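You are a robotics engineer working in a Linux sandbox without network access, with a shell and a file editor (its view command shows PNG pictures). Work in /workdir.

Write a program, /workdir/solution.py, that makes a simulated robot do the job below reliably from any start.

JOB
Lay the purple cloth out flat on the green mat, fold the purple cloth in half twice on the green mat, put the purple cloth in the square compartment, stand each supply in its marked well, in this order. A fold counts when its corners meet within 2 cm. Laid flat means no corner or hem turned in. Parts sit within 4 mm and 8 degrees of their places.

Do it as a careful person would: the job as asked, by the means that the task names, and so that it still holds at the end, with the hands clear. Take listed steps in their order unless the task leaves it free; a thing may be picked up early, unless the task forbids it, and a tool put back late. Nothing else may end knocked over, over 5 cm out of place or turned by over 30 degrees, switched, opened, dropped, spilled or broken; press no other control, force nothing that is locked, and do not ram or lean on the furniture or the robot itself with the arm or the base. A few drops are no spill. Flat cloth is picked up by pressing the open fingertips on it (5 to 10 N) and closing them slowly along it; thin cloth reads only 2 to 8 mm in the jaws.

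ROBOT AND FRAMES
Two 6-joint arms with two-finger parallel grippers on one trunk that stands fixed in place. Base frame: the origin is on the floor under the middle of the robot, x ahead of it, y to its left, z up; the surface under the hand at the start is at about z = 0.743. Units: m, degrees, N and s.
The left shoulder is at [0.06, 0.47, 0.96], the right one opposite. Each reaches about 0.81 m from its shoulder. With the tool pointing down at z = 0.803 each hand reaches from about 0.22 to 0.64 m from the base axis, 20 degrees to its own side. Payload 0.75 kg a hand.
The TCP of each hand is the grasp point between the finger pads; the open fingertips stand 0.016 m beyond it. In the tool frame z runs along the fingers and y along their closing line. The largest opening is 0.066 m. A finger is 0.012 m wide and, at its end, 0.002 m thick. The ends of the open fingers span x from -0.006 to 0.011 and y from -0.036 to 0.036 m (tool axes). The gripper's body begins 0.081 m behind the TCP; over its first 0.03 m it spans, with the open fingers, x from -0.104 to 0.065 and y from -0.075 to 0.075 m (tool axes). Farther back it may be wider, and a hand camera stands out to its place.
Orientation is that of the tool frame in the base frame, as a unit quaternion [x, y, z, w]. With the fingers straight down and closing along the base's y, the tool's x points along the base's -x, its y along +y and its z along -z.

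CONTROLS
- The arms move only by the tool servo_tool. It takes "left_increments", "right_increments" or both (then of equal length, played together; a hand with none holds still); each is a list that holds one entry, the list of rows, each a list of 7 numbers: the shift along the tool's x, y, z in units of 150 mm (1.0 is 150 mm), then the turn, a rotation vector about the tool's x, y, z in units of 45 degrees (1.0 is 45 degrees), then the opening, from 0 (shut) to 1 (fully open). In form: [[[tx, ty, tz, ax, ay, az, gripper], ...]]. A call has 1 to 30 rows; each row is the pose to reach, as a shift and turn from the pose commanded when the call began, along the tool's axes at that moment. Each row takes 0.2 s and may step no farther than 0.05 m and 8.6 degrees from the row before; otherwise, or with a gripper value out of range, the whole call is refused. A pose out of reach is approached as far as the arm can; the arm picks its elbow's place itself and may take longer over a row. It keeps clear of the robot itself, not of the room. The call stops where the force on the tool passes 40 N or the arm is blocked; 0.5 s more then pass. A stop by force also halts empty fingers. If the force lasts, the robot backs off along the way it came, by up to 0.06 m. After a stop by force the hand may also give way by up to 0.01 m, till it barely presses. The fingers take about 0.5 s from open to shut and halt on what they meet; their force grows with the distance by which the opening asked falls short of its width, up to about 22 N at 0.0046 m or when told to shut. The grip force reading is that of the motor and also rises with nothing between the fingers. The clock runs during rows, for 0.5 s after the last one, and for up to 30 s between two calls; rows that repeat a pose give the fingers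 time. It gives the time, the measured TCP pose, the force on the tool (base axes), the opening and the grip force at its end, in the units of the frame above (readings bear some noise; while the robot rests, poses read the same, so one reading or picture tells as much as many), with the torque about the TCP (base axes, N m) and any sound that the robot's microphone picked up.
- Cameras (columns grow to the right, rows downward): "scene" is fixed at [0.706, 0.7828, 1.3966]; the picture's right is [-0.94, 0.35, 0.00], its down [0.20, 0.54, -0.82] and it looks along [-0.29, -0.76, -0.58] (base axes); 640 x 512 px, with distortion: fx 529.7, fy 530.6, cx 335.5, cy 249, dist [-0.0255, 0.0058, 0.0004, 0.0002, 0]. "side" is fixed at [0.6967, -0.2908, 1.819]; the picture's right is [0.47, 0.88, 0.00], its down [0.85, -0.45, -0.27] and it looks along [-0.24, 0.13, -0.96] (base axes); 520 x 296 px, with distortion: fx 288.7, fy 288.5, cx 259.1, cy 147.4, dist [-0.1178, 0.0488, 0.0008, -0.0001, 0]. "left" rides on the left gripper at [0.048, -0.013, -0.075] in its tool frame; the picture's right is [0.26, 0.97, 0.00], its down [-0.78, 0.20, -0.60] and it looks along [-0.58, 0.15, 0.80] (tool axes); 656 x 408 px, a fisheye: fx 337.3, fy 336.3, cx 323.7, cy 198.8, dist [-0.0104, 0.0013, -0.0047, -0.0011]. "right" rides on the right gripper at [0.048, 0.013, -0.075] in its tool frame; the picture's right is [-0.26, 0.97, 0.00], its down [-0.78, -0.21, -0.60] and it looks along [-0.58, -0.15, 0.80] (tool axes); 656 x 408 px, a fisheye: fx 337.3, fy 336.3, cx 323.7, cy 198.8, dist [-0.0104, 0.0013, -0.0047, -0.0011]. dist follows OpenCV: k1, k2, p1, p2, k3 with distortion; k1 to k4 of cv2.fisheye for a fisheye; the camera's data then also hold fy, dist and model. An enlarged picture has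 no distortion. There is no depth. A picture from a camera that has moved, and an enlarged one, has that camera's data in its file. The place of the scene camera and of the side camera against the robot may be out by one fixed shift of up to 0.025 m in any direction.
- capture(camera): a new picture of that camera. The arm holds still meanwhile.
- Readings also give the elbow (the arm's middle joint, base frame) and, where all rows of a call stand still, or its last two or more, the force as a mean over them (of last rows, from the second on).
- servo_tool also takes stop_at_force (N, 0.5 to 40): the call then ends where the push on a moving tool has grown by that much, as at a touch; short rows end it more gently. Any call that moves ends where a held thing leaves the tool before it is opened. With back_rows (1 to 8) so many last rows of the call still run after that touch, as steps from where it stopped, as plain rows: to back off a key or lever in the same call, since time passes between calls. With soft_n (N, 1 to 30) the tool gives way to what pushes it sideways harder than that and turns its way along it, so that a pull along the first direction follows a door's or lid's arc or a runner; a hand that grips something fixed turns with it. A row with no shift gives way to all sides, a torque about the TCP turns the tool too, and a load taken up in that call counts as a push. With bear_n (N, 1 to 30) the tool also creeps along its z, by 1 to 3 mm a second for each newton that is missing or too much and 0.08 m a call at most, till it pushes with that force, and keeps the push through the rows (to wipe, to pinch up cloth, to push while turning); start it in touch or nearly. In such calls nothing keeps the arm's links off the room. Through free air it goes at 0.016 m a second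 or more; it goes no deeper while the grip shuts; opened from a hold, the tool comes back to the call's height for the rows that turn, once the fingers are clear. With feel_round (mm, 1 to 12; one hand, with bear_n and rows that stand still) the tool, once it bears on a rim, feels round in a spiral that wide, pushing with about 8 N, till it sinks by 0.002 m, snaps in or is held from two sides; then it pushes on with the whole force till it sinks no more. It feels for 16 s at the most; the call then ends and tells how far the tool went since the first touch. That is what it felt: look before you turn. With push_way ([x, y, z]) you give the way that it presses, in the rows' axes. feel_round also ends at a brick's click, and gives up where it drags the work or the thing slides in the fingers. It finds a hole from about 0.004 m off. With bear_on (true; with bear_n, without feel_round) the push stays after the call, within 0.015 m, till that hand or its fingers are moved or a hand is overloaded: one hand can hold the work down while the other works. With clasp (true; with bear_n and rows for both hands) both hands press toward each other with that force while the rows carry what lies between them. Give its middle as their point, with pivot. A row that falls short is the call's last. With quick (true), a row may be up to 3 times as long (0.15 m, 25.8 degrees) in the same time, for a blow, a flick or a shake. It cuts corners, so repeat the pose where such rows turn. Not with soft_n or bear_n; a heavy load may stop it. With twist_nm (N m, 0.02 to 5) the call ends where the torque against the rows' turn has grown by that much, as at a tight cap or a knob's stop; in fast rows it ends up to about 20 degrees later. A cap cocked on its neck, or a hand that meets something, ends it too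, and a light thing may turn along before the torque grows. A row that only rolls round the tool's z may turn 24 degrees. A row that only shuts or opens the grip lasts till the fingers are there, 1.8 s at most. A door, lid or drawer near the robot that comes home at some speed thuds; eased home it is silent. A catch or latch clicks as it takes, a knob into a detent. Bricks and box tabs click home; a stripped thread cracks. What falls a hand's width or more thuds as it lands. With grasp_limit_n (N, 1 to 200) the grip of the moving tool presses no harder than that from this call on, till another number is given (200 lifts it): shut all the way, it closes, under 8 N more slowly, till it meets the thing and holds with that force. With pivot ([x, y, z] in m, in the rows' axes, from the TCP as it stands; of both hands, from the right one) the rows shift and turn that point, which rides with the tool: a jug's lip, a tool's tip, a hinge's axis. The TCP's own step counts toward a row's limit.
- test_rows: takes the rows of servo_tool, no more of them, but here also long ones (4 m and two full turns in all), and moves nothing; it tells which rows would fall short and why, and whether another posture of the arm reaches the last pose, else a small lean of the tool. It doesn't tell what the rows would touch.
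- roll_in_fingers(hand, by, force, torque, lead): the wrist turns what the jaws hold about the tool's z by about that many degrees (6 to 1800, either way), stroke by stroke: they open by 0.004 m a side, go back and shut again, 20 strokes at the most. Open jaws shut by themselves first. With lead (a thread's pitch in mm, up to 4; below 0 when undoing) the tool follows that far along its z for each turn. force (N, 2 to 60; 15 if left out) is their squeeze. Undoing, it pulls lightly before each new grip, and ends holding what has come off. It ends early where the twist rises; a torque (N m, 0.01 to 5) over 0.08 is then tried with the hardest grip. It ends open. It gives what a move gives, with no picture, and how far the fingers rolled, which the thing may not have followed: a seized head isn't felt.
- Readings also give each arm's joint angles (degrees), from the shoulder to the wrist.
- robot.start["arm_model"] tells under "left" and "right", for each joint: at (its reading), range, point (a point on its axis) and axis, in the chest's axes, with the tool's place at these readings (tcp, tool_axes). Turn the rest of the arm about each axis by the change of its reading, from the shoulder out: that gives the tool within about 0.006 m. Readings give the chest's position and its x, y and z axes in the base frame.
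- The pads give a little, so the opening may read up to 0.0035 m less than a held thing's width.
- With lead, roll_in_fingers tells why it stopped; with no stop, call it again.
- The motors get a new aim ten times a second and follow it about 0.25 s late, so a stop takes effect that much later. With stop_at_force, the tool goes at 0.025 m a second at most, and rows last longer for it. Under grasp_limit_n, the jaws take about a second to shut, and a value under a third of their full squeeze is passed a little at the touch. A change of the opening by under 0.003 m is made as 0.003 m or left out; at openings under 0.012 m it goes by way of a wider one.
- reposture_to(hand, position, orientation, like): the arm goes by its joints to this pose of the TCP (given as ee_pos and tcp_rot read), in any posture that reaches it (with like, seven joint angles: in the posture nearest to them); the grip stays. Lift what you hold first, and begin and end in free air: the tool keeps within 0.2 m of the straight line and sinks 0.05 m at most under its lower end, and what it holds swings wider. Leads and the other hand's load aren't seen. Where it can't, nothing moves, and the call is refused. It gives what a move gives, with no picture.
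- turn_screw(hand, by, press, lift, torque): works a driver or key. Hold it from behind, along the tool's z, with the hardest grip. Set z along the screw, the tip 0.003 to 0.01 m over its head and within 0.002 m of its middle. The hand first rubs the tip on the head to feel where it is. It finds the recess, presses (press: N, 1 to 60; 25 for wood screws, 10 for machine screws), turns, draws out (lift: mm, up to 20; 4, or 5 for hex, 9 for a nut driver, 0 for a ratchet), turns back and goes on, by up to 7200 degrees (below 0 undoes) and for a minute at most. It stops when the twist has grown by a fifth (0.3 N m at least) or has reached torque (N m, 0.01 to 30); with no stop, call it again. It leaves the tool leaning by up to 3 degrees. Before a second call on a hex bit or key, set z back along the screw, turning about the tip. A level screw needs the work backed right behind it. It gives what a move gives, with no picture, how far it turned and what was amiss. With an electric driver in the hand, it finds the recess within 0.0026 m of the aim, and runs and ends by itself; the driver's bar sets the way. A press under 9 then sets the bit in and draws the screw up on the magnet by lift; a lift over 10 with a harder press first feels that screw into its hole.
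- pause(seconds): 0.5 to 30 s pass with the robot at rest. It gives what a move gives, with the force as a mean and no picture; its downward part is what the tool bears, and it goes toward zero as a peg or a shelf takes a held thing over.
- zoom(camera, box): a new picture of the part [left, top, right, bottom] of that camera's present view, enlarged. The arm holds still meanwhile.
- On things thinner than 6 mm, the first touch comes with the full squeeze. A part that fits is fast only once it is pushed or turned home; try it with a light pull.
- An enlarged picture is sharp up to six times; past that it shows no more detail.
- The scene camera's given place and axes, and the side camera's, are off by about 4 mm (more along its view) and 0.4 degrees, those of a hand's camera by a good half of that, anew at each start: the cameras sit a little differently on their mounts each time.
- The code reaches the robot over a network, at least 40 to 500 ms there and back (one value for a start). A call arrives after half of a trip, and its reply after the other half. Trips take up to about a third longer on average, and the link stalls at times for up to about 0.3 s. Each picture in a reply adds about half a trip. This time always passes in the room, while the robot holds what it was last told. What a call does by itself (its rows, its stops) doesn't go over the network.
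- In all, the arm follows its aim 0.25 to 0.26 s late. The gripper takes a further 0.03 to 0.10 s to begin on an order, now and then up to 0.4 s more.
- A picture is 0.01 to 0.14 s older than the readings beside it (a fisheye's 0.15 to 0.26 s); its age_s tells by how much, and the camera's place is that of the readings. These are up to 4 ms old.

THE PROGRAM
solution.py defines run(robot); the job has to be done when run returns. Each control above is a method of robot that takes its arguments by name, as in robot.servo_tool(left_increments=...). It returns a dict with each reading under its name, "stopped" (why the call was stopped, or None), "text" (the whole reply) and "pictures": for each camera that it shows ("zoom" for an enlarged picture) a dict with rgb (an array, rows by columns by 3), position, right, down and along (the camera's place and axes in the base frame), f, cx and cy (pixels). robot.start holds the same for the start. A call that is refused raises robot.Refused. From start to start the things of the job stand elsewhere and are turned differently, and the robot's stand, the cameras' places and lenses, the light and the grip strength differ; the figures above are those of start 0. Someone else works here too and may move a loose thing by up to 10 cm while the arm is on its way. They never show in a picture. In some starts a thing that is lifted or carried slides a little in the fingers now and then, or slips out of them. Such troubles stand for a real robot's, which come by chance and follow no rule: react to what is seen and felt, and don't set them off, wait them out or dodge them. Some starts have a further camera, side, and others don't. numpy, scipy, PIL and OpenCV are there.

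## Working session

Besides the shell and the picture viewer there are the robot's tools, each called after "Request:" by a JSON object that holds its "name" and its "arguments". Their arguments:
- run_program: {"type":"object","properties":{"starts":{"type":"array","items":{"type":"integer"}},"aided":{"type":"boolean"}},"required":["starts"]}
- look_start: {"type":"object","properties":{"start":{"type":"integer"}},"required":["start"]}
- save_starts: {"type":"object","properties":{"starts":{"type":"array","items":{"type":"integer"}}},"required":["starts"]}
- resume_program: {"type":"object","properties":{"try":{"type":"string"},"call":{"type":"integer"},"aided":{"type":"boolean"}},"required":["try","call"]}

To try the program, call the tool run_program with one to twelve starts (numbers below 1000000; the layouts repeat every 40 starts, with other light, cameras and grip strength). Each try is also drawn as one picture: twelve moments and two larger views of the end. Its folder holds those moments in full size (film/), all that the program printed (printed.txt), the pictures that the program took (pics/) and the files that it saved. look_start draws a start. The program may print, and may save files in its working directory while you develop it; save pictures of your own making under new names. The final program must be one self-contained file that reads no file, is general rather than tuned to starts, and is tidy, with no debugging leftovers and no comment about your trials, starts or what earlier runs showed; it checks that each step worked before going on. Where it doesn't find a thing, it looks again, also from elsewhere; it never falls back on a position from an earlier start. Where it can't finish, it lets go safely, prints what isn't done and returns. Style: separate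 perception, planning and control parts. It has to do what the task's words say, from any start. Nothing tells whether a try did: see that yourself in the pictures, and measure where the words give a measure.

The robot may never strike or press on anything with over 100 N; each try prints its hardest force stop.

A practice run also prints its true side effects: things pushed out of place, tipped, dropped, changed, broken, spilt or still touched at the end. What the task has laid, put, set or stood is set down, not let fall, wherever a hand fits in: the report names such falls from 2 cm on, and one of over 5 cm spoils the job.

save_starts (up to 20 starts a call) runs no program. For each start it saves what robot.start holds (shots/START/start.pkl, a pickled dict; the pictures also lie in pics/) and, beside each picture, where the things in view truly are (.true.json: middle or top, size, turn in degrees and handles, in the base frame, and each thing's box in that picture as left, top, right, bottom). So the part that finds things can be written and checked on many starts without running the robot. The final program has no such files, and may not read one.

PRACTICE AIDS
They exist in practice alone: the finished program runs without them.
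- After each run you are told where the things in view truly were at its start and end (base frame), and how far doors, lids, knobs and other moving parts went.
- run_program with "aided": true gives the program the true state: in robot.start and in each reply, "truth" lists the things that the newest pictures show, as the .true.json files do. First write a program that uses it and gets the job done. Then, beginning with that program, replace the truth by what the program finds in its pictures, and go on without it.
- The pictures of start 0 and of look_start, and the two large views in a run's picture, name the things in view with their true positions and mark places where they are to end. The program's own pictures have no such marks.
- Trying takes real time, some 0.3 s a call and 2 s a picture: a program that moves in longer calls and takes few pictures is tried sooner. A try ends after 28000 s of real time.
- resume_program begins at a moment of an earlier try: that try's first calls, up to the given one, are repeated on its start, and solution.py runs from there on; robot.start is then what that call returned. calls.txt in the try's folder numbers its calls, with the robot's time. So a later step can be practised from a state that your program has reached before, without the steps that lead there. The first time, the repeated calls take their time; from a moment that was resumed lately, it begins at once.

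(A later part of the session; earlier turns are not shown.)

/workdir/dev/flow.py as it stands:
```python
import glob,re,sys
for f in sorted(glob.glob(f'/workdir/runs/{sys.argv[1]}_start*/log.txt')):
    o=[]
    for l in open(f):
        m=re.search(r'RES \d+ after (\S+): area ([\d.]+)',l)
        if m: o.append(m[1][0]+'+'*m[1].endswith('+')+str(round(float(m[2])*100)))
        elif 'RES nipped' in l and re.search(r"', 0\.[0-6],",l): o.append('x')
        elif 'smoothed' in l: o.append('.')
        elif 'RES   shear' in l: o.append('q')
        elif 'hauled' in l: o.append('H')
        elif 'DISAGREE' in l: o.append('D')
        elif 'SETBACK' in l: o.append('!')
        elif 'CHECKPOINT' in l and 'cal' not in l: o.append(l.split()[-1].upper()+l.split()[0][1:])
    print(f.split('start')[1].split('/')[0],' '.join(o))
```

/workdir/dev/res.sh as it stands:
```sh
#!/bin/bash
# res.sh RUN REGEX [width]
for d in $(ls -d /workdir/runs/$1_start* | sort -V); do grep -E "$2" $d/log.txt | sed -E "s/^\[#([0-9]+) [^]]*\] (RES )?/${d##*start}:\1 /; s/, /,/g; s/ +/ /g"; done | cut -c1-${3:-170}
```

Request:
{"name": "run_program", "arguments": {"starts": [281,282,283,284,286,287,289,291,292,294,296,297], "aided": true}}

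```text
start 281: the program ran to its end; ended at 283 s after 189 calls; force stops 0; side effects: none; picture: runs/039_start281/film.png
truly, at the start (base frame, m): purple cloth middle [0.511, 0.307, 0.759], its own corners [[0.429, 0.35, 0.741], [0.479, 0.272, 0.741], [0.472, 0.205, 0.741], [0.633, 0.333, 0.743]], 22% lying open; green mat top [0.425, -0.04, 0.743], turned -90.0 degrees; square compartment top [0.452, -0.395, 0.745], turned -90.0 degrees; small foam ball middle [0.295, 0.341, 0.762], turned 97.0 degrees; small glue pot middle [0.466, 0.413, 0.761], turned -123.0 degrees; blue pin tube middle [0.356, 0.336, 0.764], turned 62.0 degrees; red ribbon roll middle [0.268, 0.268, 0.755], turned 174.0 degrees; gold thread bobbin middle [0.28, 0.205, 0.76], turned 173.0 degrees
truly, at the end (base frame, m): purple cloth middle [0.451, -0.39, 0.749], its own corners [[0.524, -0.299, 0.749], [0.537, -0.33, 0.76], [0.524, -0.298, 0.746], [0.514, -0.299, 0.748]], 27% lying open; green mat top [0.425, -0.04, 0.743], turned -90.0 degrees; square compartment top [0.452, -0.395, 0.745], turned -90.0 degrees; small foam ball middle [0.295, 0.341, 0.762], turned 97.0 degrees; small glue pot middle [0.466, 0.413, 0.761], turned -123.0 degrees; blue pin tube middle [0.356, 0.336, 0.764], turned 62.0 degrees; red ribbon roll middle [0.268, 0.268, 0.755], turned 174.0 degrees; gold thread bobbin middle [0.28, 0.205, 0.76], turned 173.0 degrees; wooden kit case middle [0.41, -0.395, 0.752], turned -90.0 degrees
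TimeoutError: practice time limit

start 282: the program ran to its end; ended at 301 s after 179 calls; force stops 0; side effects: kit crepe is still touched; picture: runs/039_start282/film.png
truly, at the start (base frame, m): purple cloth middle [0.493, 0.319, 0.762], its own corners [[0.431, 0.41, 0.741], [0.456, 0.296, 0.741], [0.454, 0.218, 0.741], [0.588, 0.375, 0.741]], 21% lying open; green mat top [0.425, -0.04, 0.743], turned -90.0 degrees; square compartment top [0.452, -0.395, 0.745], turned -90.0 degrees; small foam ball middle [0.318, 0.416, 0.762], turned -176.0 degrees; small glue pot middle [0.283, 0.287, 0.761], turned -179.0 degrees; blue pin tube middle [0.38, 0.318, 0.764], turned 25.0 degrees; red ribbon roll middle [0.393, 0.389, 0.755], turned -64.0 degrees; gold thread bobbin middle [0.263, 0.233, 0.76], turned 78.0 degrees; wooden kit case middle [0.41, -0.395, 0.752], turned -90.0 degrees
truly, at the end (base frame, m): purple cloth middle [0.451, -0.395, 0.752], its own corners [[0.521, -0.303, 0.75], [0.513, -0.303, 0.748], [0.524, -0.303, 0.746], [0.525, -0.327, 0.757]], 24% lying open; green mat top [0.425, -0.04, 0.743], turned -90.0 degrees; square compartment top [0.452, -0.395, 0.745], turned -90.0 degrees; small foam ball middle [0.318, 0.416, 0.762], turned -176.0 degrees; small glue pot middle [0.283, 0.287, 0.761], turned -179.0 degrees; blue pin tube middle [0.38, 0.318, 0.764], turned 25.0 degrees; red ribbon roll middle [0.393, 0.389, 0.755], turned -64.0 degrees; gold thread bobbin middle [0.263, 0.233, 0.76], turned 78.0 degrees; wooden kit case middle [0.41, -0.395, 0.752], turned -90.0 degrees
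TimeoutError: practice time limit

start 283: the program ran to its end; ended at 315 s after 185 calls; force stops 0; side effects: none; picture: runs/039_start283/film.png
truly, at the start (base frame, m): purple cloth middle [0.518, 0.305, 0.76], its own corners [[0.438, 0.366, 0.741], [0.491, 0.267, 0.741], [0.502, 0.184, 0.741], [0.623, 0.32, 0.742]], 21% lying open; green mat top [0.425, -0.04, 0.743], turned -90.0 degrees; square compartment top [0.452, -0.395, 0.745], turned -90.0 degrees; small foam ball middle [0.309, 0.388, 0.762], turned 131.0 degrees; small glue pot middle [0.326, 0.229, 0.761], turned -176.0 degrees; blue pin tube middle [0.395, 0.439, 0.764], turned -85.0 degrees; red ribbon roll middle [0.321, 0.311, 0.755], turned -90.0 degrees; gold thread bobbin middle [0.375, 0.328, 0.76], turned -111.0 degrees
truly, at the end (base frame, m): purple cloth middle [0.369, -0.017, 0.747], its own corners [[0.442, 0.152, 0.744], [0.418, 0.138, 0.744], [0.419, -0.185, 0.744], [0.447, -0.18, 0.745]], 50% lying open; green mat top [0.425, -0.04, 0.743], turned -90.0 degrees; square compartment top [0.452, -0.395, 0.745], turned -90.0 degrees; small foam ball middle [0.309, 0.388, 0.762], turned 131.0 degrees; small glue pot middle [0.326, 0.229, 0.761], turned -176.0 degrees; blue pin tube middle [0.395, 0.439, 0.764], turned -85.0 degrees; red ribbon roll middle [0.321, 0.311, 0.755], turned -90.0 degrees; gold thread bobbin middle [0.375, 0.328, 0.76], turned -111.0 degrees; wooden kit case middle [0.41, -0.395, 0.752], turned -90.0 degrees
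Setback: the corners of a fold do not meet.
TimeoutError: practice time limit

start 284: the program ran to its end; ended at 339 s after 206 calls; force stops 0; side effects: kit crepe is still touched; picture: runs/039_start284/film.png
truly, at the start (base frame, m): purple cloth middle [0.533, 0.323, 0.762], its own corners [[0.449, 0.377, 0.741], [0.502, 0.286, 0.741], [0.503, 0.214, 0.741], [0.653, 0.369, 0.743]], 21% lying open; green mat top [0.475, -0.04, 0.743], turned -90.0 degrees; square compartment top [0.502, -0.395, 0.745], turned -90.0 degrees; small foam ball middle [0.43, 0.313, 0.762], turned -84.0 degrees; small glue pot middle [0.328, 0.225, 0.761], turned -143.0 degrees; blue pin tube middle [0.412, 0.246, 0.764], turned 143.0 degrees; red ribbon roll middle [0.308, 0.42, 0.755], turned -12.0 degrees; gold thread bobbin middle [0.37, 0.315, 0.76], turned 8.0 degrees
truly, at the end (base frame, m): purple cloth middle [0.572, -0.163, 0.754], its own corners [[0.522, -0.222, 0.744], [0.523, -0.218, 0.744], [0.5, -0.232, 0.744], [0.482, -0.215, 0.744]], 25% lying open; green mat top [0.475, -0.04, 0.743], turned -90.0 degrees; square compartment top [0.502, -0.395, 0.745], turned -90.0 degrees; small foam ball middle [0.43, 0.313, 0.762], turned -84.0 degrees; small glue pot middle [0.328, 0.225, 0.761], turned -143.0 degrees; blue pin tube middle [0.412, 0.246, 0.764], turned 143.0 degrees; red ribbon roll middle [0.308, 0.42, 0.755], turned -12.0 degrees; gold thread bobbin middle [0.37, 0.315, 0.76], turned 8.0 degrees; wooden kit case middle [0.46, -0.395, 0.752], turned -90.0 degrees
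Setback: the corners of a fold do not meet.
TimeoutError: practice time limit

start 286: the program ran to its end; ended at 289 s after 176 calls; force stops 1, the hardest at 40 N; side effects: none; picture: runs/039_start286/film.png
truly, at the start (base frame, m): purple cloth middle [0.525, 0.302, 0.763], its own corners [[0.456, 0.383, 0.741], [0.485, 0.268, 0.741], [0.479, 0.192, 0.741], [0.649, 0.363, 0.742]], 26% lying open; green mat top [0.425, -0.04, 0.743], turned -90.0 degrees; square compartment top [0.452, -0.395, 0.745], turned -90.0 degrees; small foam ball middle [0.334, 0.355, 0.762], turned 18.0 degrees; small glue pot middle [0.307, 0.287, 0.761], turned 159.0 degrees; blue pin tube middle [0.347, 0.22, 0.764], turned -168.0 degrees; red ribbon roll middle [0.421, 0.46, 0.755], turned 156.0 degrees; gold thread bobbin middle [0.367, 0.291, 0.76], turned -19.0 degrees
truly, at the end (base frame, m): purple cloth middle [0.505, -0.143, 0.75], its own corners [[0.446, -0.074, 0.762], [0.666, -0.226, 0.754], [0.421, -0.118, 0.745], [0.402, -0.043, 0.744]], 51% lying open; green mat top [0.425, -0.04, 0.743], turned -90.0 degrees; square compartment top [0.452, -0.395, 0.745], turned -90.0 degrees; small foam ball middle [0.334, 0.355, 0.762], turned 18.0 degrees; small glue pot middle [0.307, 0.287, 0.761], turned 159.0 degrees; blue pin tube middle [0.347, 0.22, 0.764], turned -168.0 degrees; red ribbon roll middle [0.421, 0.46, 0.755], turned 156.0 degrees; gold thread bobbin middle [0.367, 0.291, 0.76], turned -19.0 degrees; wooden kit case middle [0.41, -0.395, 0.752], turned -90.0 degrees
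Setback: an arm met an obstacle.
TimeoutError: practice time limit

start 287: the program ran to its end; ended at 340 s after 178 calls; force stops 0; side effects: none; picture: runs/039_start287/film.png
truly, at the start (base frame, m): purple cloth middle [0.509, 0.316, 0.761], its own corners [[0.459, 0.428, 0.752], [0.447, 0.271, 0.741], [0.455, 0.208, 0.741], [0.58, 0.387, 0.741]], 24% lying open; green mat top [0.425, -0.04, 0.743], turned -90.0 degrees; square compartment top [0.452, -0.395, 0.745], turned -90.0 degrees; small foam ball middle [0.267, 0.352, 0.762], turned 103.0 degrees; small glue pot middle [0.358, 0.309, 0.761], turned -131.0 degrees; blue pin tube middle [0.463, 0.388, 0.764], turned 133.0 degrees; red ribbon roll middle [0.384, 0.431, 0.755], turned -39.0 degrees; gold thread bobbin middle [0.351, 0.228, 0.76], turned -143.0 degrees; wooden kit case middle [0.41, -0.395, 0.752], turned -90.0 degrees
truly, at the end (base frame, m): purple cloth middle [0.36, -0.147, 0.751], its own corners [[0.24, -0.143, 0.745], [0.268, -0.159, 0.749], [0.29, -0.069, 0.753], [0.293, -0.048, 0.75]], 29% lying open; green mat top [0.425, -0.04, 0.743], turned -90.0 degrees; square compartment top [0.452, -0.395, 0.745], turned -90.0 degrees; small foam ball middle [0.267, 0.352, 0.762], turned 103.0 degrees; small glue pot middle [0.358, 0.309, 0.761], turned -131.0 degrees; blue pin tube middle [0.463, 0.388, 0.764], turned 133.0 degrees; red ribbon roll middle [0.384, 0.431, 0.755], turned -39.0 degrees; gold thread bobbin middle [0.351, 0.228, 0.76], turned -143.0 degrees; wooden kit case middle [0.41, -0.395, 0.752], turned -90.0 degrees
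Setback: the corners of a fold do not meet.
TimeoutError: practice time limit

start 289: the program ran to its end; ended at 275 s after 173 calls; force stops 0; side effects: none; picture: runs/039_start289/film.png
truly, at the start (base frame, m): purple cloth middle [0.543, 0.315, 0.764], its own corners [[0.48, 0.409, 0.741], [0.48, 0.29, 0.741], [0.474, 0.235, 0.743], [0.617, 0.385, 0.747]], 20% lying open; green mat top [0.425, -0.04, 0.743], turned -90.0 degrees; square compartment top [0.452, -0.395, 0.745], turned -90.0 degrees; small foam ball middle [0.387, 0.381, 0.762], turned -85.0 degrees; small glue pot middle [0.262, 0.223, 0.761], turned 122.0 degrees; blue pin tube middle [0.279, 0.403, 0.764], turned -134.0 degrees; red ribbon roll middle [0.391, 0.236, 0.755], turned 4.0 degrees; gold thread bobbin middle [0.299, 0.287, 0.76], turned -27.0 degrees
truly, at the end (base frame, m): purple cloth middle [0.343, -0.123, 0.748], its own corners [[0.264, -0.032, 0.749], [0.27, -0.051, 0.744], [0.252, -0.064, 0.746], [0.265, -0.032, 0.747]], 28% lying open; green mat top [0.425, -0.04, 0.743], turned -90.0 degrees; square compartment top [0.452, -0.395, 0.745], turned -90.0 degrees; small foam ball middle [0.387, 0.381, 0.762], turned -85.0 degrees; small glue pot middle [0.262, 0.223, 0.761], turned 122.0 degrees; blue pin tube middle [0.279, 0.403, 0.764], turned -134.0 degrees; red ribbon roll middle [0.391, 0.236, 0.755], turned 4.0 degrees; gold thread bobbin middle [0.299, 0.287, 0.76], turned -27.0 degrees; wooden kit case middle [0.41, -0.395, 0.752], turned -90.0 degrees
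Setback: the corners of a fold do not meet.
TimeoutError: practice time limit

start 291: the program ran to its end; ended at 303 s after 186 calls; force stops 0; side effects: kit crepe is still touched; picture: runs/039_start291/film.png
truly, at the start (base frame, m): purple cloth middle [0.594, 0.295, 0.759], its own corners [[0.511, 0.334, 0.741], [0.564, 0.255, 0.741], [0.56, 0.185, 0.741], [0.709, 0.331, 0.744]], 22% lying open; green mat top [0.475, -0.04, 0.743], turned -90.0 degrees; square compartment top [0.502, -0.395, 0.745], turned -90.0 degrees; small foam ball middle [0.413, 0.321, 0.762], turned -142.0 degrees; small glue pot middle [0.337, 0.242, 0.761], turned -37.0 degrees; blue pin tube middle [0.387, 0.401, 0.764], turned -7.0 degrees; red ribbon roll middle [0.402, 0.243, 0.755], turned 101.0 degrees; gold thread bobbin middle [0.311, 0.451, 0.76], turned -41.0 degrees
truly, at the end (base frame, m): purple cloth middle [0.71, -0.032, 1.072], its own corners [[0.735, 0.06, 0.937], [0.729, 0.091, 0.967], [0.745, -0.207, 1.095], [0.723, -0.214, 1.1]], 20% lying open; green mat top [0.475, -0.04, 0.743], turned -90.0 degrees; square compartment top [0.502, -0.395, 0.745], turned -90.0 degrees; small foam ball middle [0.413, 0.321, 0.762], turned -142.0 degrees; small glue pot middle [0.337, 0.242, 0.761], turned -37.0 degrees; blue pin tube middle [0.387, 0.401, 0.764], turned -7.0 degrees; red ribbon roll middle [0.402, 0.243, 0.755], turned 101.0 degrees; gold thread bobbin middle [0.311, 0.451, 0.76], turned -41.0 degrees
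Setback: the corners of a fold do not meet.
TimeoutError: practice time limit

start 292: the program ran to its end; ended at 359 s after 200 calls; force stops 0; side effects: none; picture: runs/039_start292/film.png
truly, at the start (base frame, m): purple cloth middle [0.514, 0.326, 0.765], its own corners [[0.457, 0.427, 0.741], [0.458, 0.29, 0.742], [0.453, 0.227, 0.741], [0.627, 0.386, 0.741]], 21% lying open; green mat top [0.425, -0.04, 0.743], turned -90.0 degrees; square compartment top [0.452, -0.395, 0.745], turned -90.0 degrees; small foam ball middle [0.309, 0.241, 0.762], turned -130.0 degrees; small glue pot middle [0.33, 0.482, 0.761], turned -60.0 degrees; blue pin tube middle [0.34, 0.319, 0.764], turned 73.0 degrees; red ribbon roll middle [0.296, 0.399, 0.755], turned -73.0 degrees; gold thread bobbin middle [0.468, 0.398, 0.76], turned 10.0 degrees
truly, at the end (base frame, m): purple cloth middle [0.446, -0.132, 0.747], its own corners [[0.514, -0.039, 0.746], [0.524, -0.068, 0.753], [0.527, -0.051, 0.746], [0.523, -0.04, 0.744]], 27% lying open; green mat top [0.425, -0.04, 0.743], turned -90.0 degrees; square compartment top [0.452, -0.395, 0.745], turned -90.0 degrees; small foam ball middle [0.309, 0.241, 0.762], turned -130.0 degrees; small glue pot middle [0.33, 0.482, 0.761], turned -60.0 degrees; blue pin tube middle [0.34, 0.319, 0.764], turned 73.0 degrees; red ribbon roll middle [0.296, 0.399, 0.755], turned -73.0 degrees; gold thread bobbin middle [0.468, 0.398, 0.76], turned 9.0 degrees; wooden kit case middle [0.41, -0.395, 0.752], turned -90.0 degrees
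TimeoutError: practice time limit

start 294: the program ran to its end; ended at 308 s after 194 calls; force stops 0; side effects: kit crepe is still touched; picture: runs/039_start294/film.png
truly, at the start (base frame, m): purple cloth middle [0.535, 0.339, 0.762], its own corners [[0.461, 0.414, 0.741], [0.474, 0.298, 0.741], [0.497, 0.214, 0.745], [0.599, 0.393, 0.742]], 23% lying open; green mat top [0.425, -0.04, 0.743], turned -90.0 degrees; square compartment top [0.452, -0.395, 0.745], turned -90.0 degrees; small foam ball middle [0.349, 0.399, 0.762], turned -124.0 degrees; small glue pot middle [0.301, 0.244, 0.761], turned -148.0 degrees; blue pin tube middle [0.358, 0.304, 0.764], turned -113.0 degrees; red ribbon roll middle [0.257, 0.307, 0.755], turned -28.0 degrees; gold thread bobbin middle [0.402, 0.229, 0.76], turned 111.0 degrees
truly, at the end (base frame, m): purple cloth middle [0.445, -0.395, 0.754], its own corners [[0.501, -0.314, 0.778], [0.504, -0.332, 0.783], [0.514, -0.302, 0.778], [0.509, -0.309, 0.779]], 24% lying open; green mat top [0.425, -0.04, 0.743], turned -90.0 degrees; square compartment top [0.444, -0.427, 0.745], turned -94.0 degrees; small foam ball middle [0.349, 0.399, 0.762], turned -124.0 degrees; small glue pot middle [0.301, 0.244, 0.761], turned -148.0 degrees; blue pin tube middle [0.358, 0.304, 0.764], turned -113.0 degrees; red ribbon roll middle [0.257, 0.307, 0.755], turned -28.0 degrees; gold thread bobbin middle [0.402, 0.229, 0.76], turned 111.0 degrees; wooden kit case middle [0.402, -0.424, 0.752], turned -94.0 degrees
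TimeoutError: practice time limit

start 296: the program ran to its end; ended at 329 s after 197 calls; force stops 0; side effects: kit ball is still touched; picture: runs/039_start296/film.png
truly, at the start (base frame, m): purple cloth middle [0.54, 0.307, 0.763], its own corners [[0.445, 0.352, 0.741], [0.521, 0.269, 0.741], [0.531, 0.2, 0.741], [0.55, 0.385, 0.749]], 18% lying open; green mat top [0.425, -0.04, 0.743], turned -90.0 degrees; square compartment top [0.452, -0.395, 0.745], turned -90.0 degrees; small foam ball middle [0.347, 0.234, 0.762], turned -95.0 degrees; small glue pot middle [0.385, 0.477, 0.761], turned -5.0 degrees; blue pin tube middle [0.361, 0.297, 0.764], turned 30.0 degrees; red ribbon roll middle [0.281, 0.26, 0.755], turned -92.0 degrees; gold thread bobbin middle [0.356, 0.351, 0.76], turned -62.0 degrees; wooden kit case middle [0.41, -0.395, 0.752], turned -90.0 degrees
truly, at the end (base frame, m): purple cloth middle [0.44, -0.39, 0.75], its own corners [[0.528, -0.329, 0.758], [0.508, -0.303, 0.753], [0.505, -0.298, 0.754], [0.513, -0.313, 0.766]], 27% lying open; green mat top [0.425, -0.04, 0.743], turned -90.0 degrees; square compartment top [0.452, -0.395, 0.745], turned -90.0 degrees; small foam ball middle [0.31, 0.043, 0.776], turned -96.0 degrees; small glue pot middle [0.385, 0.477, 0.761], turned -5.0 degrees; blue pin tube middle [0.361, 0.297, 0.764], turned 30.0 degrees; red ribbon roll middle [0.281, 0.26, 0.755], turned -92.0 degrees; gold thread bobbin middle [0.356, 0.351, 0.76], turned -62.0 degrees; wooden kit case middle [0.41, -0.395, 0.752], turned -90.0 degrees
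TimeoutError: practice time limit

start 297: the program ran to its end; ended at 310 s after 193 calls; force stops 0; side effects: kit crepe is still touched; picture: runs/039_start297/film.png
truly, at the start (base frame, m): purple cloth middle [0.533, 0.312, 0.766], its own corners [[0.482, 0.407, 0.741], [0.488, 0.288, 0.741], [0.468, 0.223, 0.741], [0.558, 0.383, 0.756]], 18% lying open; green mat top [0.425, -0.04, 0.743], turned -90.0 degrees; square compartment top [0.452, -0.395, 0.745], turned -90.0 degrees; small foam ball middle [0.276, 0.293, 0.762], turned -73.0 degrees; small glue pot middle [0.319, 0.213, 0.761], turned 55.0 degrees; blue pin tube middle [0.369, 0.327, 0.764], turned 68.0 degrees; red ribbon roll middle [0.388, 0.434, 0.755], turned 10.0 degrees; gold thread bobbin middle [0.379, 0.236, 0.76], turned 75.0 degrees; wooden kit case middle [0.41, -0.395, 0.752], turned -90.0 degrees
truly, at the end (base frame, m): purple cloth middle [0.432, -0.036, 0.753], its own corners [[0.588, -0.111, 0.756], [0.607, 0.022, 0.75], [0.287, 0.105, 0.744], [0.298, -0.062, 0.744]], 50% lying open; green mat top [0.425, -0.04, 0.743], turned -90.0 degrees; square compartment top [0.452, -0.395, 0.745], turned -90.0 degrees; small foam ball middle [0.276, 0.293, 0.762], turned -73.0 degrees; small glue pot middle [0.319, 0.213, 0.761], turned 55.0 degrees; blue pin tube middle [0.369, 0.327, 0.764], turned 68.0 degrees; red ribbon roll middle [0.388, 0.434, 0.755], turned 10.0 degrees; gold thread bobbin middle [0.379, 0.236, 0.76], turned 75.0 degrees; wooden kit case middle [0.41, -0.395, 0.752], turned -90.0 degrees
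Setback: the corners of a fold do not meet.
TimeoutError: practice time limit
```

```bash
cd /workdir/dev; python3 flow.py 039; ./res.sh 039 "RES (pinch 2|fold2|released |boxed|SETBACK)|Error|RES nipped \[\('r', [0-9.]+, 31, 0\)\]" 110 | grep -v Timeout
```

```text
281 t46 t44 s70 h101 . q FLAT#114 F1#132 F2#156
282 t37 t49 x t51 h102 . . FLAT#110 F1#130 F2#153
283 t43 t39 h44 x h44 h100 . . FLAT#145 F1#161 ! t52
284 t38 s68 x s68 h98 . . q FLAT#137 F1#154 F2#175 ! t32 t25
286 t34 h44 h63 ! h66 h79 h39 t46 t52
287 t34 s58 h93 . . q q FLAT#117 F1#137 F2#158 ! t30 x
289 t35 t35 t45 h85 h+99 . . FLAT#131 F1#150 F2#169 !
291 t33 h50 h102 . . FLAT#101 F1#120 F2#139 ! t30 t40 t41
292 t51 h94 . . . . q FLAT#124 F1#143 F2#164
294 t35 t43 s63 h101 . q q FLAT#123 F1#141 F2#163
296 t58 t46 s61 h103 . FLAT#108 F1#124 F2#145 BOX#180
297 t42 h99 . . q FLAT#93 F1#112 F2#138 ! t29 t48 h53
281:133 released [[3,5,13,1],[-11,12,10,9]]
281:148 pinch 2 14.0 62 5.0 [8.6,3.7] [[-145,76],[-152,77],[134,69],[146,80]]
281:156 fold2 [178,169,169,176] [[13,8,8,3],[2,2,4,3]]
281:157 released 31 [[10,11,14],[-7,-2,1],[-5,-13,1],[3,3,1]]
281:177 nipped [('r',7.3,31,0)]
282:131 released [[3,6,11,2],[0,3,7,1]]
282:143 pinch 2 14.0 54 0.0 [8.7,3.0] [[-147,76],[-155,78],[143,88],[147,88]]
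282:153 fold2 [173,170,165,181] [[8,7,2,8],[2,2,3,2]]
282:154 released 22 [[9,5,10],[-8,1,4],[-7,-8,1],[6,1,1]]
282:177 nipped [('r',3.0,31,0)]
283:162 released [[1,-9,14,1],[-13,-14,15,1]]
283:163 SETBACK the corners of a fold do not meet ['fold_twice']
284:155 released [[0,8,4,1],[5,1,18,1]]
284:167 pinch 2 14.0 62 0.0 [8.7,7.2] [[-140,80],[-151,78],[146,77],[143,73]]
284:175 fold2 [210,209,162,202] [[38,42,3,9],[31,21,5,23]]
284:176 released 119 [[29,54,2],[-31,-48,-8],[-15,-37,-1],[15,31,1]]
284:177 SETBACK the corners of a fold do not meet ['fold_twice']
286:96 SETBACK an arm met an obstacle ['unfold','pick_up','nip_edge','stroke','work','send','rows_played']
287:138 released [[3,5,16,2],[-17,12,6,1]]
287:150 pinch 2 14.0 62 5.0 [9.9,3.3] [[-145,70],[-152,70],[130,62],[142,77]]
287:158 fold2 [207,217,165,157] [[2,53,3,8],[36,32,3,2]]
287:159 released 114 [[20,57,15],[-33,-40,2],[-5,-54,6],[18,38,9]]
287:160 SETBACK the corners of a fold do not meet ['fold_twice']
289:151 released [[2,-3,7,5],[0,-6,5,1]]
289:161 pinch 2 14.0 58 5.0 [4.0,3.1] [[-145,87],[-143,89],[141,85],[133,85]]
289:169 fold2 [191,173,166,167] [[4,22,1,2],[7,6,4,3]]
289:170 released 35 [[1,13,6],[2,13,4],[-11,-19,3],[7,-6,1]]
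289:171 SETBACK the corners of a fold do not meet ['fold_twice']
291:121 released [[0,10,10,1],[-1,4,7,4]]
291:131 pinch 2 14.0 54 5.0 [9.1,3.6] [[-140,69],[-151,68],[144,85],[148,86]]
291:139 fold2 [202,201,161,177] [[11,35,1,4],[24,14,3,2]]
291:140 released 102 [[29,37,5],[-23,-47,-1],[-25,-37,-3],[20,46,1]]
291:141 SETBACK the corners of a fold do not meet ['fold_twice']
292:144 released [[-2,6,6,1],[1,1,4,3]]
292:156 pinch 2 14.0 58 0.0 [8.4,4.7] [[-142,73],[-151,69],[148,80],[148,78]]
292:164 fold2 [169,170,166,179] [[5,5,8,7],[2,3,3,3]]
292:165 released 23 [[11,1,12],[-8,-7,2],[-7,1,1],[5,4,3]]
292:184 nipped [('r',2.2,31,0)]
294:142 released [[2,2,12,1],[-3,4,2,1]]
294:153 pinch 2 14.0 54 0.0 [3.6,3.2] [[-143,66],[-150,65],[145,88],[149,90]]
294:163 fold2 [176,170,164,174] [[6,11,5,3],[2,3,2,3]]
294:164 released 17 [[6,-1,18],[-4,-7,5],[-3,1,4],[1,7,4]]
294:193 nipped [('r',3.2,31,0)]
296:125 released [[0,-4,15,11],[3,-13,10,10]]
296:137 pinch 2 14.0 62 0.0 [3.8,3.2] [[-142,79],[-139,79],[140,76],[126,74]]
296:145 fold2 [166,165,169,176] [[9,2,3,7],[3,2,2,2]]
296:146 released 30 [[3,6,25],[-1,3,18],[-13,-7,3],[12,-1,9]]
296:166 nipped [('r',3.0,31,0)]
296:180 boxed 39 [[18,15,15],[2,0,23],[-13,-8,11],[-8,-5,10]]
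297:113 released [[1,2,3,1],[-1,1,8,2]]
297:128 pinch 2 14.0 54 5.0 [4.2,7.5] [[-145,85],[-154,83],[146,80],[147,81]]
297:138 fold2 [195,175,168,174] [[7,23,4,3],[11,6,2,3]]
297:139 released 32 [[8,14,1],[-6,11,1],[-5,-14,1],[3,-10,1]]
297:140 SETBACK the corners of a fold do not meet ['fold_twice']
```

```bash
cd /workdir/dev; wc -l src/*; cat src/75_cloth_moves*
```

```text
   147 src/10_geometry.py
   252 src/20_view.py
   146 src/30_cloth_view.py
   231 src/35_supply_view.py
   168 src/40_arm.py
   325 src/50_cloth_plan.py
   106 src/55_supply_plan.py
   262 src/60_rig.py
    60 src/70_calibrate.py
   281 src/75_cloth_moves.py
   189 src/77_cloth_steps.py
   271 src/80_supply_moves.py
  2438 total
# ======================================================================================
# Control: handling the cloth
# ======================================================================================

PRESS_FORCE = 10.0
GATHERED_GAP = {1: 0.008, 4: 0.016}
CLOSING_SHIFT = {1: 0.003, 4: -0.004}
TAUT_FORCE = 3.5
LEVEL_TOLERANCE = 0.00025
PINCH_OPENING = {1: 0.048, 2: 0.058}
RIDGE_LENGTH = 0.036
PINCH_FORCE = {1: 8.0, 2: 13.0}
PINCHED_GAPS = {1: (EMPTY_GAP, EMPTY_GAP), 2: (0.003, EMPTY_GAP)}


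def survey(rig, centre, half=MAT_HALF + 0.04, hands=HANDS, z=MAT_Z + 0.002):
    """The cloth's silhouette round a place; without the overhead camera the hands' cameras help out."""
    views = [rig.look_at(camera, at_height(box_corners(centre, half), MAT_Z)) for camera in rig.fixed]
    if "side" not in rig.fixed:
        aside = 0.16 + 0.10 * (len(hands) - 1)
        rig.go({h: [rig.arms[h].reaching(centre + [-0.03, aside * SIDE[h], 0.36], -90 * SIDE[h])] for h in hands},
               opening=FULL_OPENING, rest=True)
        views += [rig.look(h) for h in hands]
    shape = Silhouette(views, centre, np.maximum(half, 0.32), z)
    if not shape.found:
        raise Setback("the purple cloth was not found")
    return shape


def travel(rig, holds, **options):
    """Pass through a list of holds in free air."""
    holds = [reachable(rig.arms, hold) for hold in holds]
    rig.go({h: [hold[h] for hold in holds] for h in holds[0]}, **options)


def touch(rig, hold, force):
    """Come to rest just above the poses, then press both fingertips of each hand on the table."""
    rig.settle(reachable(rig.arms, moved(hold, UP * 0.012)), 0.002, 2)
    rig.follow({h: [shifted(t, UP * 0.004), nudge(rig.give(h, 0.7 * force), t[:3, 3]) @ t] for h, t in hold.items()})
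    for _ in range(6):
        say("  step", [(round(float(rig.force(h)[2]), 1), round(float(rig.tips(h)[2, 1] - t[2, 1]) * 57.3, 1)) for h, t in hold.items()])  #D
        twists = {}
        for h, tips in hold.items():
            lack, slope = force - rig.force(h)[2], tips[2, 1] - rig.tips(h)[2, 1]
            twist = rig.give(h, 0.0 if -7 < lack < 1.5 else np.clip(0.8 * lack, -5, 7))
            if twist.any() or abs(slope) * rig.opening[h] > LEVEL_TOLERANCE:
                twists[h] = [twist + np.append(np.zeros(3), np.cross(tips[:3, 1], UP) * slope)]
        if not twists:
            break
        rig.work(twists)
    say("  force", err(rig, hold), [rig.force(h).round(1) for h in hold], "level", [round(float(rig.tips(h)[2, 1]) * 57.3, 1) for h in hold])  #D


def stroke(rig, courses, widths):
    """Move the jaws through the widths while the pressing hands go through the matching poses."""
    rig.work({h: [twist_between(poses[0], t) for t in poses[1:]] for h, poses in courses.items()}, widths[1:])


def nip_edge(rig, nips, shape):
    """Check the cloth's edge from close by and nip it; gives the hold, or None if the cloth is no longer there."""
    bite, layers = max((nip.bite, nip.layers) for nip in nips.values())
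    widths = np.linspace(bite + 0.008, GATHERED_GAP[layers], 7)
    hover = {h: astride(nip, widths[0], nip.step) for h, nip in nips.items()}
    travel(rig, [moved(hover, UP * 0.09), moved(hover, UP * 0.035)], opening=widths[0], rest=True)
    aimed = {}
    for h, nip in nips.items():
        view = rig.look(h)
        if not shape.agrees_with(view, nip.tips[:3, 3]):
            say("RES DISAGREE", h)  #D
            return None
        offset = edge_offset(view, nip.tips[:3, 3] + UP * 0.002 * nip.layers, nip.way)
        say("  edge", h, offset and mm(offset))  #D
        aimed[h] = nip._replace(tips=shifted(nip.tips, nip.way * np.clip(offset or 0.0, -0.015, 0.015 / nip.layers ** 3)))
    courses = {h: [astride(nip, w, nip.step) for w in widths] for h, nip in aimed.items()}
    touch(rig, {h: poses[0] for h, poses in courses.items()}, PRESS_FORCE)
    stroke(rig, courses, widths)
    rig.work({h: [np.pad(nip.way * CLOSING_SHIFT[layers], (0, 3)) - rig.give(h, PRESS_FORCE * ease) for ease in (0.3, 0.5, 0.7, 1.0)]
              for h, nip in nips.items()}, [widths[-1], 0.0])
    return closed(aimed)


def release(rig, hold, outward, room=0.034):
    """Open the jaws with the inner fingers nearly still, then rise outward, which tips the flaps over."""
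    rig.grip(hold, 0.009)
    course = ((0.15, 0.0), (0.3, 0.0), (0.44, 0.001), (0.62, 0.005), (0.82, 0.014), (1.0, 0.045))
    holds = [reachable(rig.arms, {h: shifted(t, outward[h] * room * out - t[:3, 2] * up) for h, t in hold.items()})
             for out, up in course]
    rig.follow({h: [step[h] for step in holds] for h in hold}, np.linspace(0.009, room, 4)[1:])


def let_go(rig, hold, outward, opening=0.026):
    """Open the jaws while moving on just above the table, so that the flaps in them are laid outward."""
    holds = [reachable(rig.arms, moved(hold, outward * d)) for d in (0.004, 0.008, 0.013, 0.022, 0.036)]
    rig.follow({h: [step[h] for step in holds] for h in hold}, np.array([0.3, 0.6, 1.0]) * opening)


def put_back(rig, hold, nips):
    """Give up a hold where it was taken."""
    back = {h: shifted(t, UP * 0.007 - nips[h].way * 0.004) for h, t in hold.items()}
    travel(rig, [back], pace=0.02)
    release(rig, back, {h: -nips[h].way for h in hold})


def pick_up(rig, nips, shape, least_gap=EMPTY_GAP):
    """A hold with cloth in every hand, which is lifted a little; or else None, with the hands parked."""
    hold = nips and nip_edge(rig, nips, shape)
    if not hold:
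        park(rig)
        return None
    travel(rig, [moved(hold, UP * 0.04)], opening=0.0, pace=0.014)
    nipped(rig, nips)  #D
    if all(rig.gap(h) > least_gap for h in hold):
        return hold
    put_back(rig, hold, nips)
    park(rig)
    return None


def sweep(rig, spots, beyond=0.012):
    """Pin the cloth inside each spot with one fingertip and stroke it flat with the other."""
    for nips in sweep_turns(rig.arms, spots):
        widths = np.linspace(0.003, min(max(nip.bite for nip in nips.values()) + beyond, 0.064), 8)
        rises = np.minimum(widths / 20, 0.001)
        courses = {h: [shifted(astride(nip, w, -rise), UP * rise / 2) for w, rise in zip(widths, rises)]
                   for h, nip in nips.items()}
        first, last = ({h: poses[k] for h, poses in courses.items()} for k in (0, -1))
        travel(rig, [moved(first, UP * 0.08), moved(first, UP * 0.012)], opening=widths[0], rest=True)
        touch(rig, first, 7.0)
        stroke(rig, courses, widths)
        park(rig, list(nips))


def tension(rig):
    line = unit(rig.place("left") - rig.place("right"))
    return line @ (rig.force("right") - rig.force("left")) / 2


def stretch(rig, hold, widest=0.36):
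    """Draw the hands apart until the cloth between them is just taut; gives the width gained."""
    extra = 0.0
    while tension(rig) < TAUT_FORCE and length(line_of(hold)) + extra < widest and holding(rig, hold):
        extra += 0.016
        travel(rig, [widened(hold, extra)])
    say("RES  taut", round(length(line_of(hold)) + extra, 3), round(tension(rig), 1), [rig.gap(h) for h in hold])  #D
    return min(extra - np.clip(0.002 * (tension(rig) - 1.5), 0.0, 0.02), widest - length(line_of(hold)))


def trail(rig, hand, mat):
    """Let the cloth hang from one hand, then draw it along the mat so that its lowest corner trails."""
    arm, side = rig.arms[hand], SIDE[hand]
    near, far = max(mat[0] - 0.17, 0.27), min(mat[0] + 0.19, 0.63)
    places = [at_height(rig.place(hand), max(rig.place(hand)[2] - MAT_Z, 0.10)), at_height(mat, 0.46),
              [near, mat[1] - 0.02 - 0.17 * side, 0.48], [near + 0.05, mat[1] + 0.02 * side, 0.32],
              [far - 0.02, mat[1] + 0.17 * side, 0.035], [far, mat[1] + 0.18 * side, 0.008]]
    poses = [arm.reaching(np.add(place, UP * MAT_Z), -50 * side) for place in places]
    rig.go({hand: poses})
    let_go(rig, {hand: poses[-1]}, heading(35 * side))
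    park(rig)


def spread(rig, hold, yaws, mat, aside, outward):
    """Let the cloth hang taut between the hands and draw it down on the mat, toward the robot or outward."""
    drop, way = CLOTH_SIDE - FLAP, heading(0.0 if outward else 180.0)
    last = work_centre(mat) + way * (CLOTH_SIDE / 2 - FLAP) + [0.0, aside, 0.006]
    places = way_over_edge(last, drop, mat) if outward else way_down(last, way, drop, min(drop + 0.11, FARTHEST_HANG - last[0]))
    start, first = middle_of(hold) + UP * 0.08, places[0] + UP * 0.015
    extra = max(0.23 - length(line_of(hold)), 0.0)
    rise = [widened(squared_up(rig.arms, hold, yaws, start + share * (first - start) + UP * lift, share), share * extra)
            for share, lift in ((0.5, 0.12), (1.0, 0.0))]
    travel(rig, [moved(hold, UP * 0.08)] + rise)
    taut = widened(rise[-1], stretch(rig, rise[-1]))
    travel(rig, [moved(taut, place - first) for place in places])
    let_go(rig, moved(taut, last - first), way)
    park(rig)


def iron(rig, shape, centre):
    """Press on two corners with shut fingers and drag the open cloth to a place, which also smooths it."""
    corners, inset = shape.quadrangle(), 0.02
    away = -1.0 if shape.centre[0] > centre[0] - 0.002 else 1.0
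    starts = {}
    for h, (own, opposite, other) in zip(HANDS, ((0, 3, 1), (1, 2, 0)) if away < 0 else ((3, 0, 2), (2, 1, 3))):
        inward = unit(corners[opposite] - corners[own])
        edge = shape.entry(corners[own] + inset * unit(corners[other] - corners[own]), inward)
        starts[h] = at_height(edge + 0.012 * inward, MAT_Z)
    x = np.mean([start[0] for start in starts.values()])
    x += away * max(away * (centre[0] - x) + CLOTH_SIDE / 2 - 0.01, 0.018)
    width = max(length(starts["left"] - starts["right"]) + 0.002, CLOTH_SIDE - 2 * inset + 0.008)
    shifts = {h: np.array([x, centre[1] + SIDE[h] * width / 2, MAT_Z]) - starts[h] for h in HANDS}
    hold = {}
    for h, arm in rig.arms.items():
        for back in np.arange(0.0, 0.2, 0.005):
            place = starts[h] + shifts[h] + [-away * back, 0.0, 0.0]
            tips = arm.reaching(place, None if away > 0 else -10 * SIDE[h])
            hold[h] = shifted(tips, -shifts[h])
            if length(tips[:3, 3] - place) < 0.001:
                break
    hold = reachable(rig.arms, hold)
    travel(rig, [moved(hold, UP * 0.08), moved(hold, UP * 0.012)], opening=0.0, rest=True)
    touch(rig, hold, 5.0)
    rig.push({h: np.outer(np.linspace(0, 1, 7)[1:], shifts[h]) for h in HANDS})
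    park(rig)


def square_up(rig, shape):
    """Press on the ends of the open cloth's shorter diagonal with shut fingers, and draw it out to its true length."""
    short, long = sorted(shape.quadrangle()[[[0, 2], [3, 1]]], key=lambda ends: length(ends[0] - ends[1]))
    line, gain = at_height(unit(short[0] - short[1]), 0.0), (length(long[0] - long[1]) - length(short[0] - short[1])) / 2
    hold = reachable(rig.arms, {h: rig.arms[h].reaching(at_height(end, MAT_Z) - SIDE[h] * line * 0.035)
                                for h, end in zip(HANDS, short)})
    travel(rig, [moved(hold, UP * 0.08), moved(hold, UP * 0.012)], opening=0.0, rest=True)
    touch(rig, hold, 5.0)
    wanted = (rig.place("left") - rig.place("right")) @ line + gain + 0.001
    for _ in range(3):
        missing = wanted - (rig.place("left") - rig.place("right")) @ line
        if missing < 0.001:
            break
        rig.push({h: np.outer([0.5, 1.0], SIDE[h] * line * (missing / 2 + 0.001)) for h in HANDS})
    say("RES squared", mm(gain), mm(wanted - (rig.place("left") - rig.place("right")) @ line))  #D
    park(rig)


def slide(rig, shape, goal, swing):
    """Press on the cloth's middle with the right hand's open fingers and slide it to a place, turning it."""
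    course = sliding_course(rig.arms["right"], at_height(shape.centre, MAT_Z + 0.002), at_height(goal, MAT_Z + 0.002), swing)
    hold = {"right": course[0]}
    travel(rig, [moved(hold, UP * 0.08), moved(hold, UP * 0.04)], opening=0.06, rest=True)
    if shape.agrees_with(rig.look("right"), course[0][:3, 3], 0.12):
        touch(rig, hold, PRESS_FORCE)
        sink = rig.give("right", PRESS_FORCE) + np.pad(UP * (rig.place("right")[2] - course[0][2, 3]), (0, 3))
        rig.follow({"right": [nudge(sink, tips[:3, 3]) @ tips for tips in course[1:]]})
        say("RES slid", round(swing), rig.force("right").round(), mm(rig.place("right") - at_height(goal, MAT_Z)), round(float(rig.tips("right")[2, 1]) * 57.3, 1))  #D
    park(rig, ["right"])


def pinch(rig, hold, force):
    """Press the open fingertips on the cloth and close them along it until a ridge stands; then ease off and grip that."""
    touch(rig, hold, force)
    opening = max(rig.opening[h] for h in hold)
    rig.grip(hold, opening - np.linspace(0.004, RIDGE_LENGTH, 10))
    rig.work({h: [-rig.give(h, (force + VARIANT["extra"]) * ease) for ease in (0.4, 0.8, 1.0, 1.0)] for h in hold},
             [opening - RIDGE_LENGTH - 0.003, max(opening - RIDGE_LENGTH - 0.007, 0.0), 0.0] if opening > 0.05 else 0.0)


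def unpinch(rig, hold, force):
    """Smooth the ridge out again by opening the fingers on the cloth."""
    rig.work({h: [rig.give(h, force + VARIANT["extra"])] * 14 for h in hold}, np.linspace(0.0, 0.064, 14).clip(0.008))
    park(rig)


def hang_and_lay(rig, hold, crease, mat):
    """Lift the cloth by the ends of its new crease until the halves hang together, and draw it onto the mat."""
    way, drop, swing = heading(0.0), CLOTH_SIDE / 2 - 0.01, wrap(90 - bearing(line_of(hold)))
    travel(rig, [rolled(rig.arms, moved(hold, UP * height), 0.0) for height in (0.015, 0.03, 0.05, 0.18)], pace=0.03)
    hanging(rig, hold)  #D
    if not holding(rig, hold):
        raise Setback("the cloth slipped from the fingers")
    turning = [rolled(rig.arms, placed(hold, middle_of(hold) + UP * 0.18, part), 0.0)
               for part in np.linspace(0, swing, 2 + int(abs(swing) / 20))[1:]]
    course = [rolled(rig.arms, placed(hold, place, swing), -18.0) for place in way_over_edge(crease, drop, mat)]
    travel(rig, turning + course[:2], pace=0.03)
    travel(rig, course[2:], pace=0.02, rest=True)
    leaving = ((0.012, 0.002, 0.0), (0.02, 0.006, 0.002), (0.028, 0.012, 0.008), (0.034, 0.02, 0.02), (0.034, 0.03, 0.05))
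    holds = [reachable(rig.arms, {h: shifted(t, UP * (up + width / 2 * abs(t[2, 1])) + way * out) for h, t in course[-1].items()})
             for width, out, up in leaving]
    rig.follow({h: [step[h] for step in holds] for h in hold}, [width for width, _, _ in leaving])
    park(rig)


def drag_into(rig, hold, compartment, flap):
    """Draw the folded cloth by its crease over the compartment's wall and lay it on the floor."""
    tips, way = hold["right"], -compartment[:3, 1]
    wall, end = (compartment[:3, 3] + way * reach for reach in (-COMPARTMENT_HALF, COMPARTMENT_HALF - flap - 0.016))
    places = [at_height(wall - way * 0.03, RIM_Z + 0.016), at_height(wall + way * 0.03, RIM_Z + 0.016),
              end - way * 0.06 + UP * 0.016, end + UP * 0.01]
    holds = [{"right": pose(place, tips[:3, :3])} for place in places]
    travel(rig, holds, pace=0.02, rest=True)
    stacked(rig, "dragged", way)  #D
    release(rig, holds[-1], {"right": way}, 0.02)
    closeup(rig, compartment[:3, 3], "rel", 0.08)  #D
    sweep(rig, [(end + way * flap + UP * 0.003, -way, flap + 0.03)], beyond=-0.008)
```

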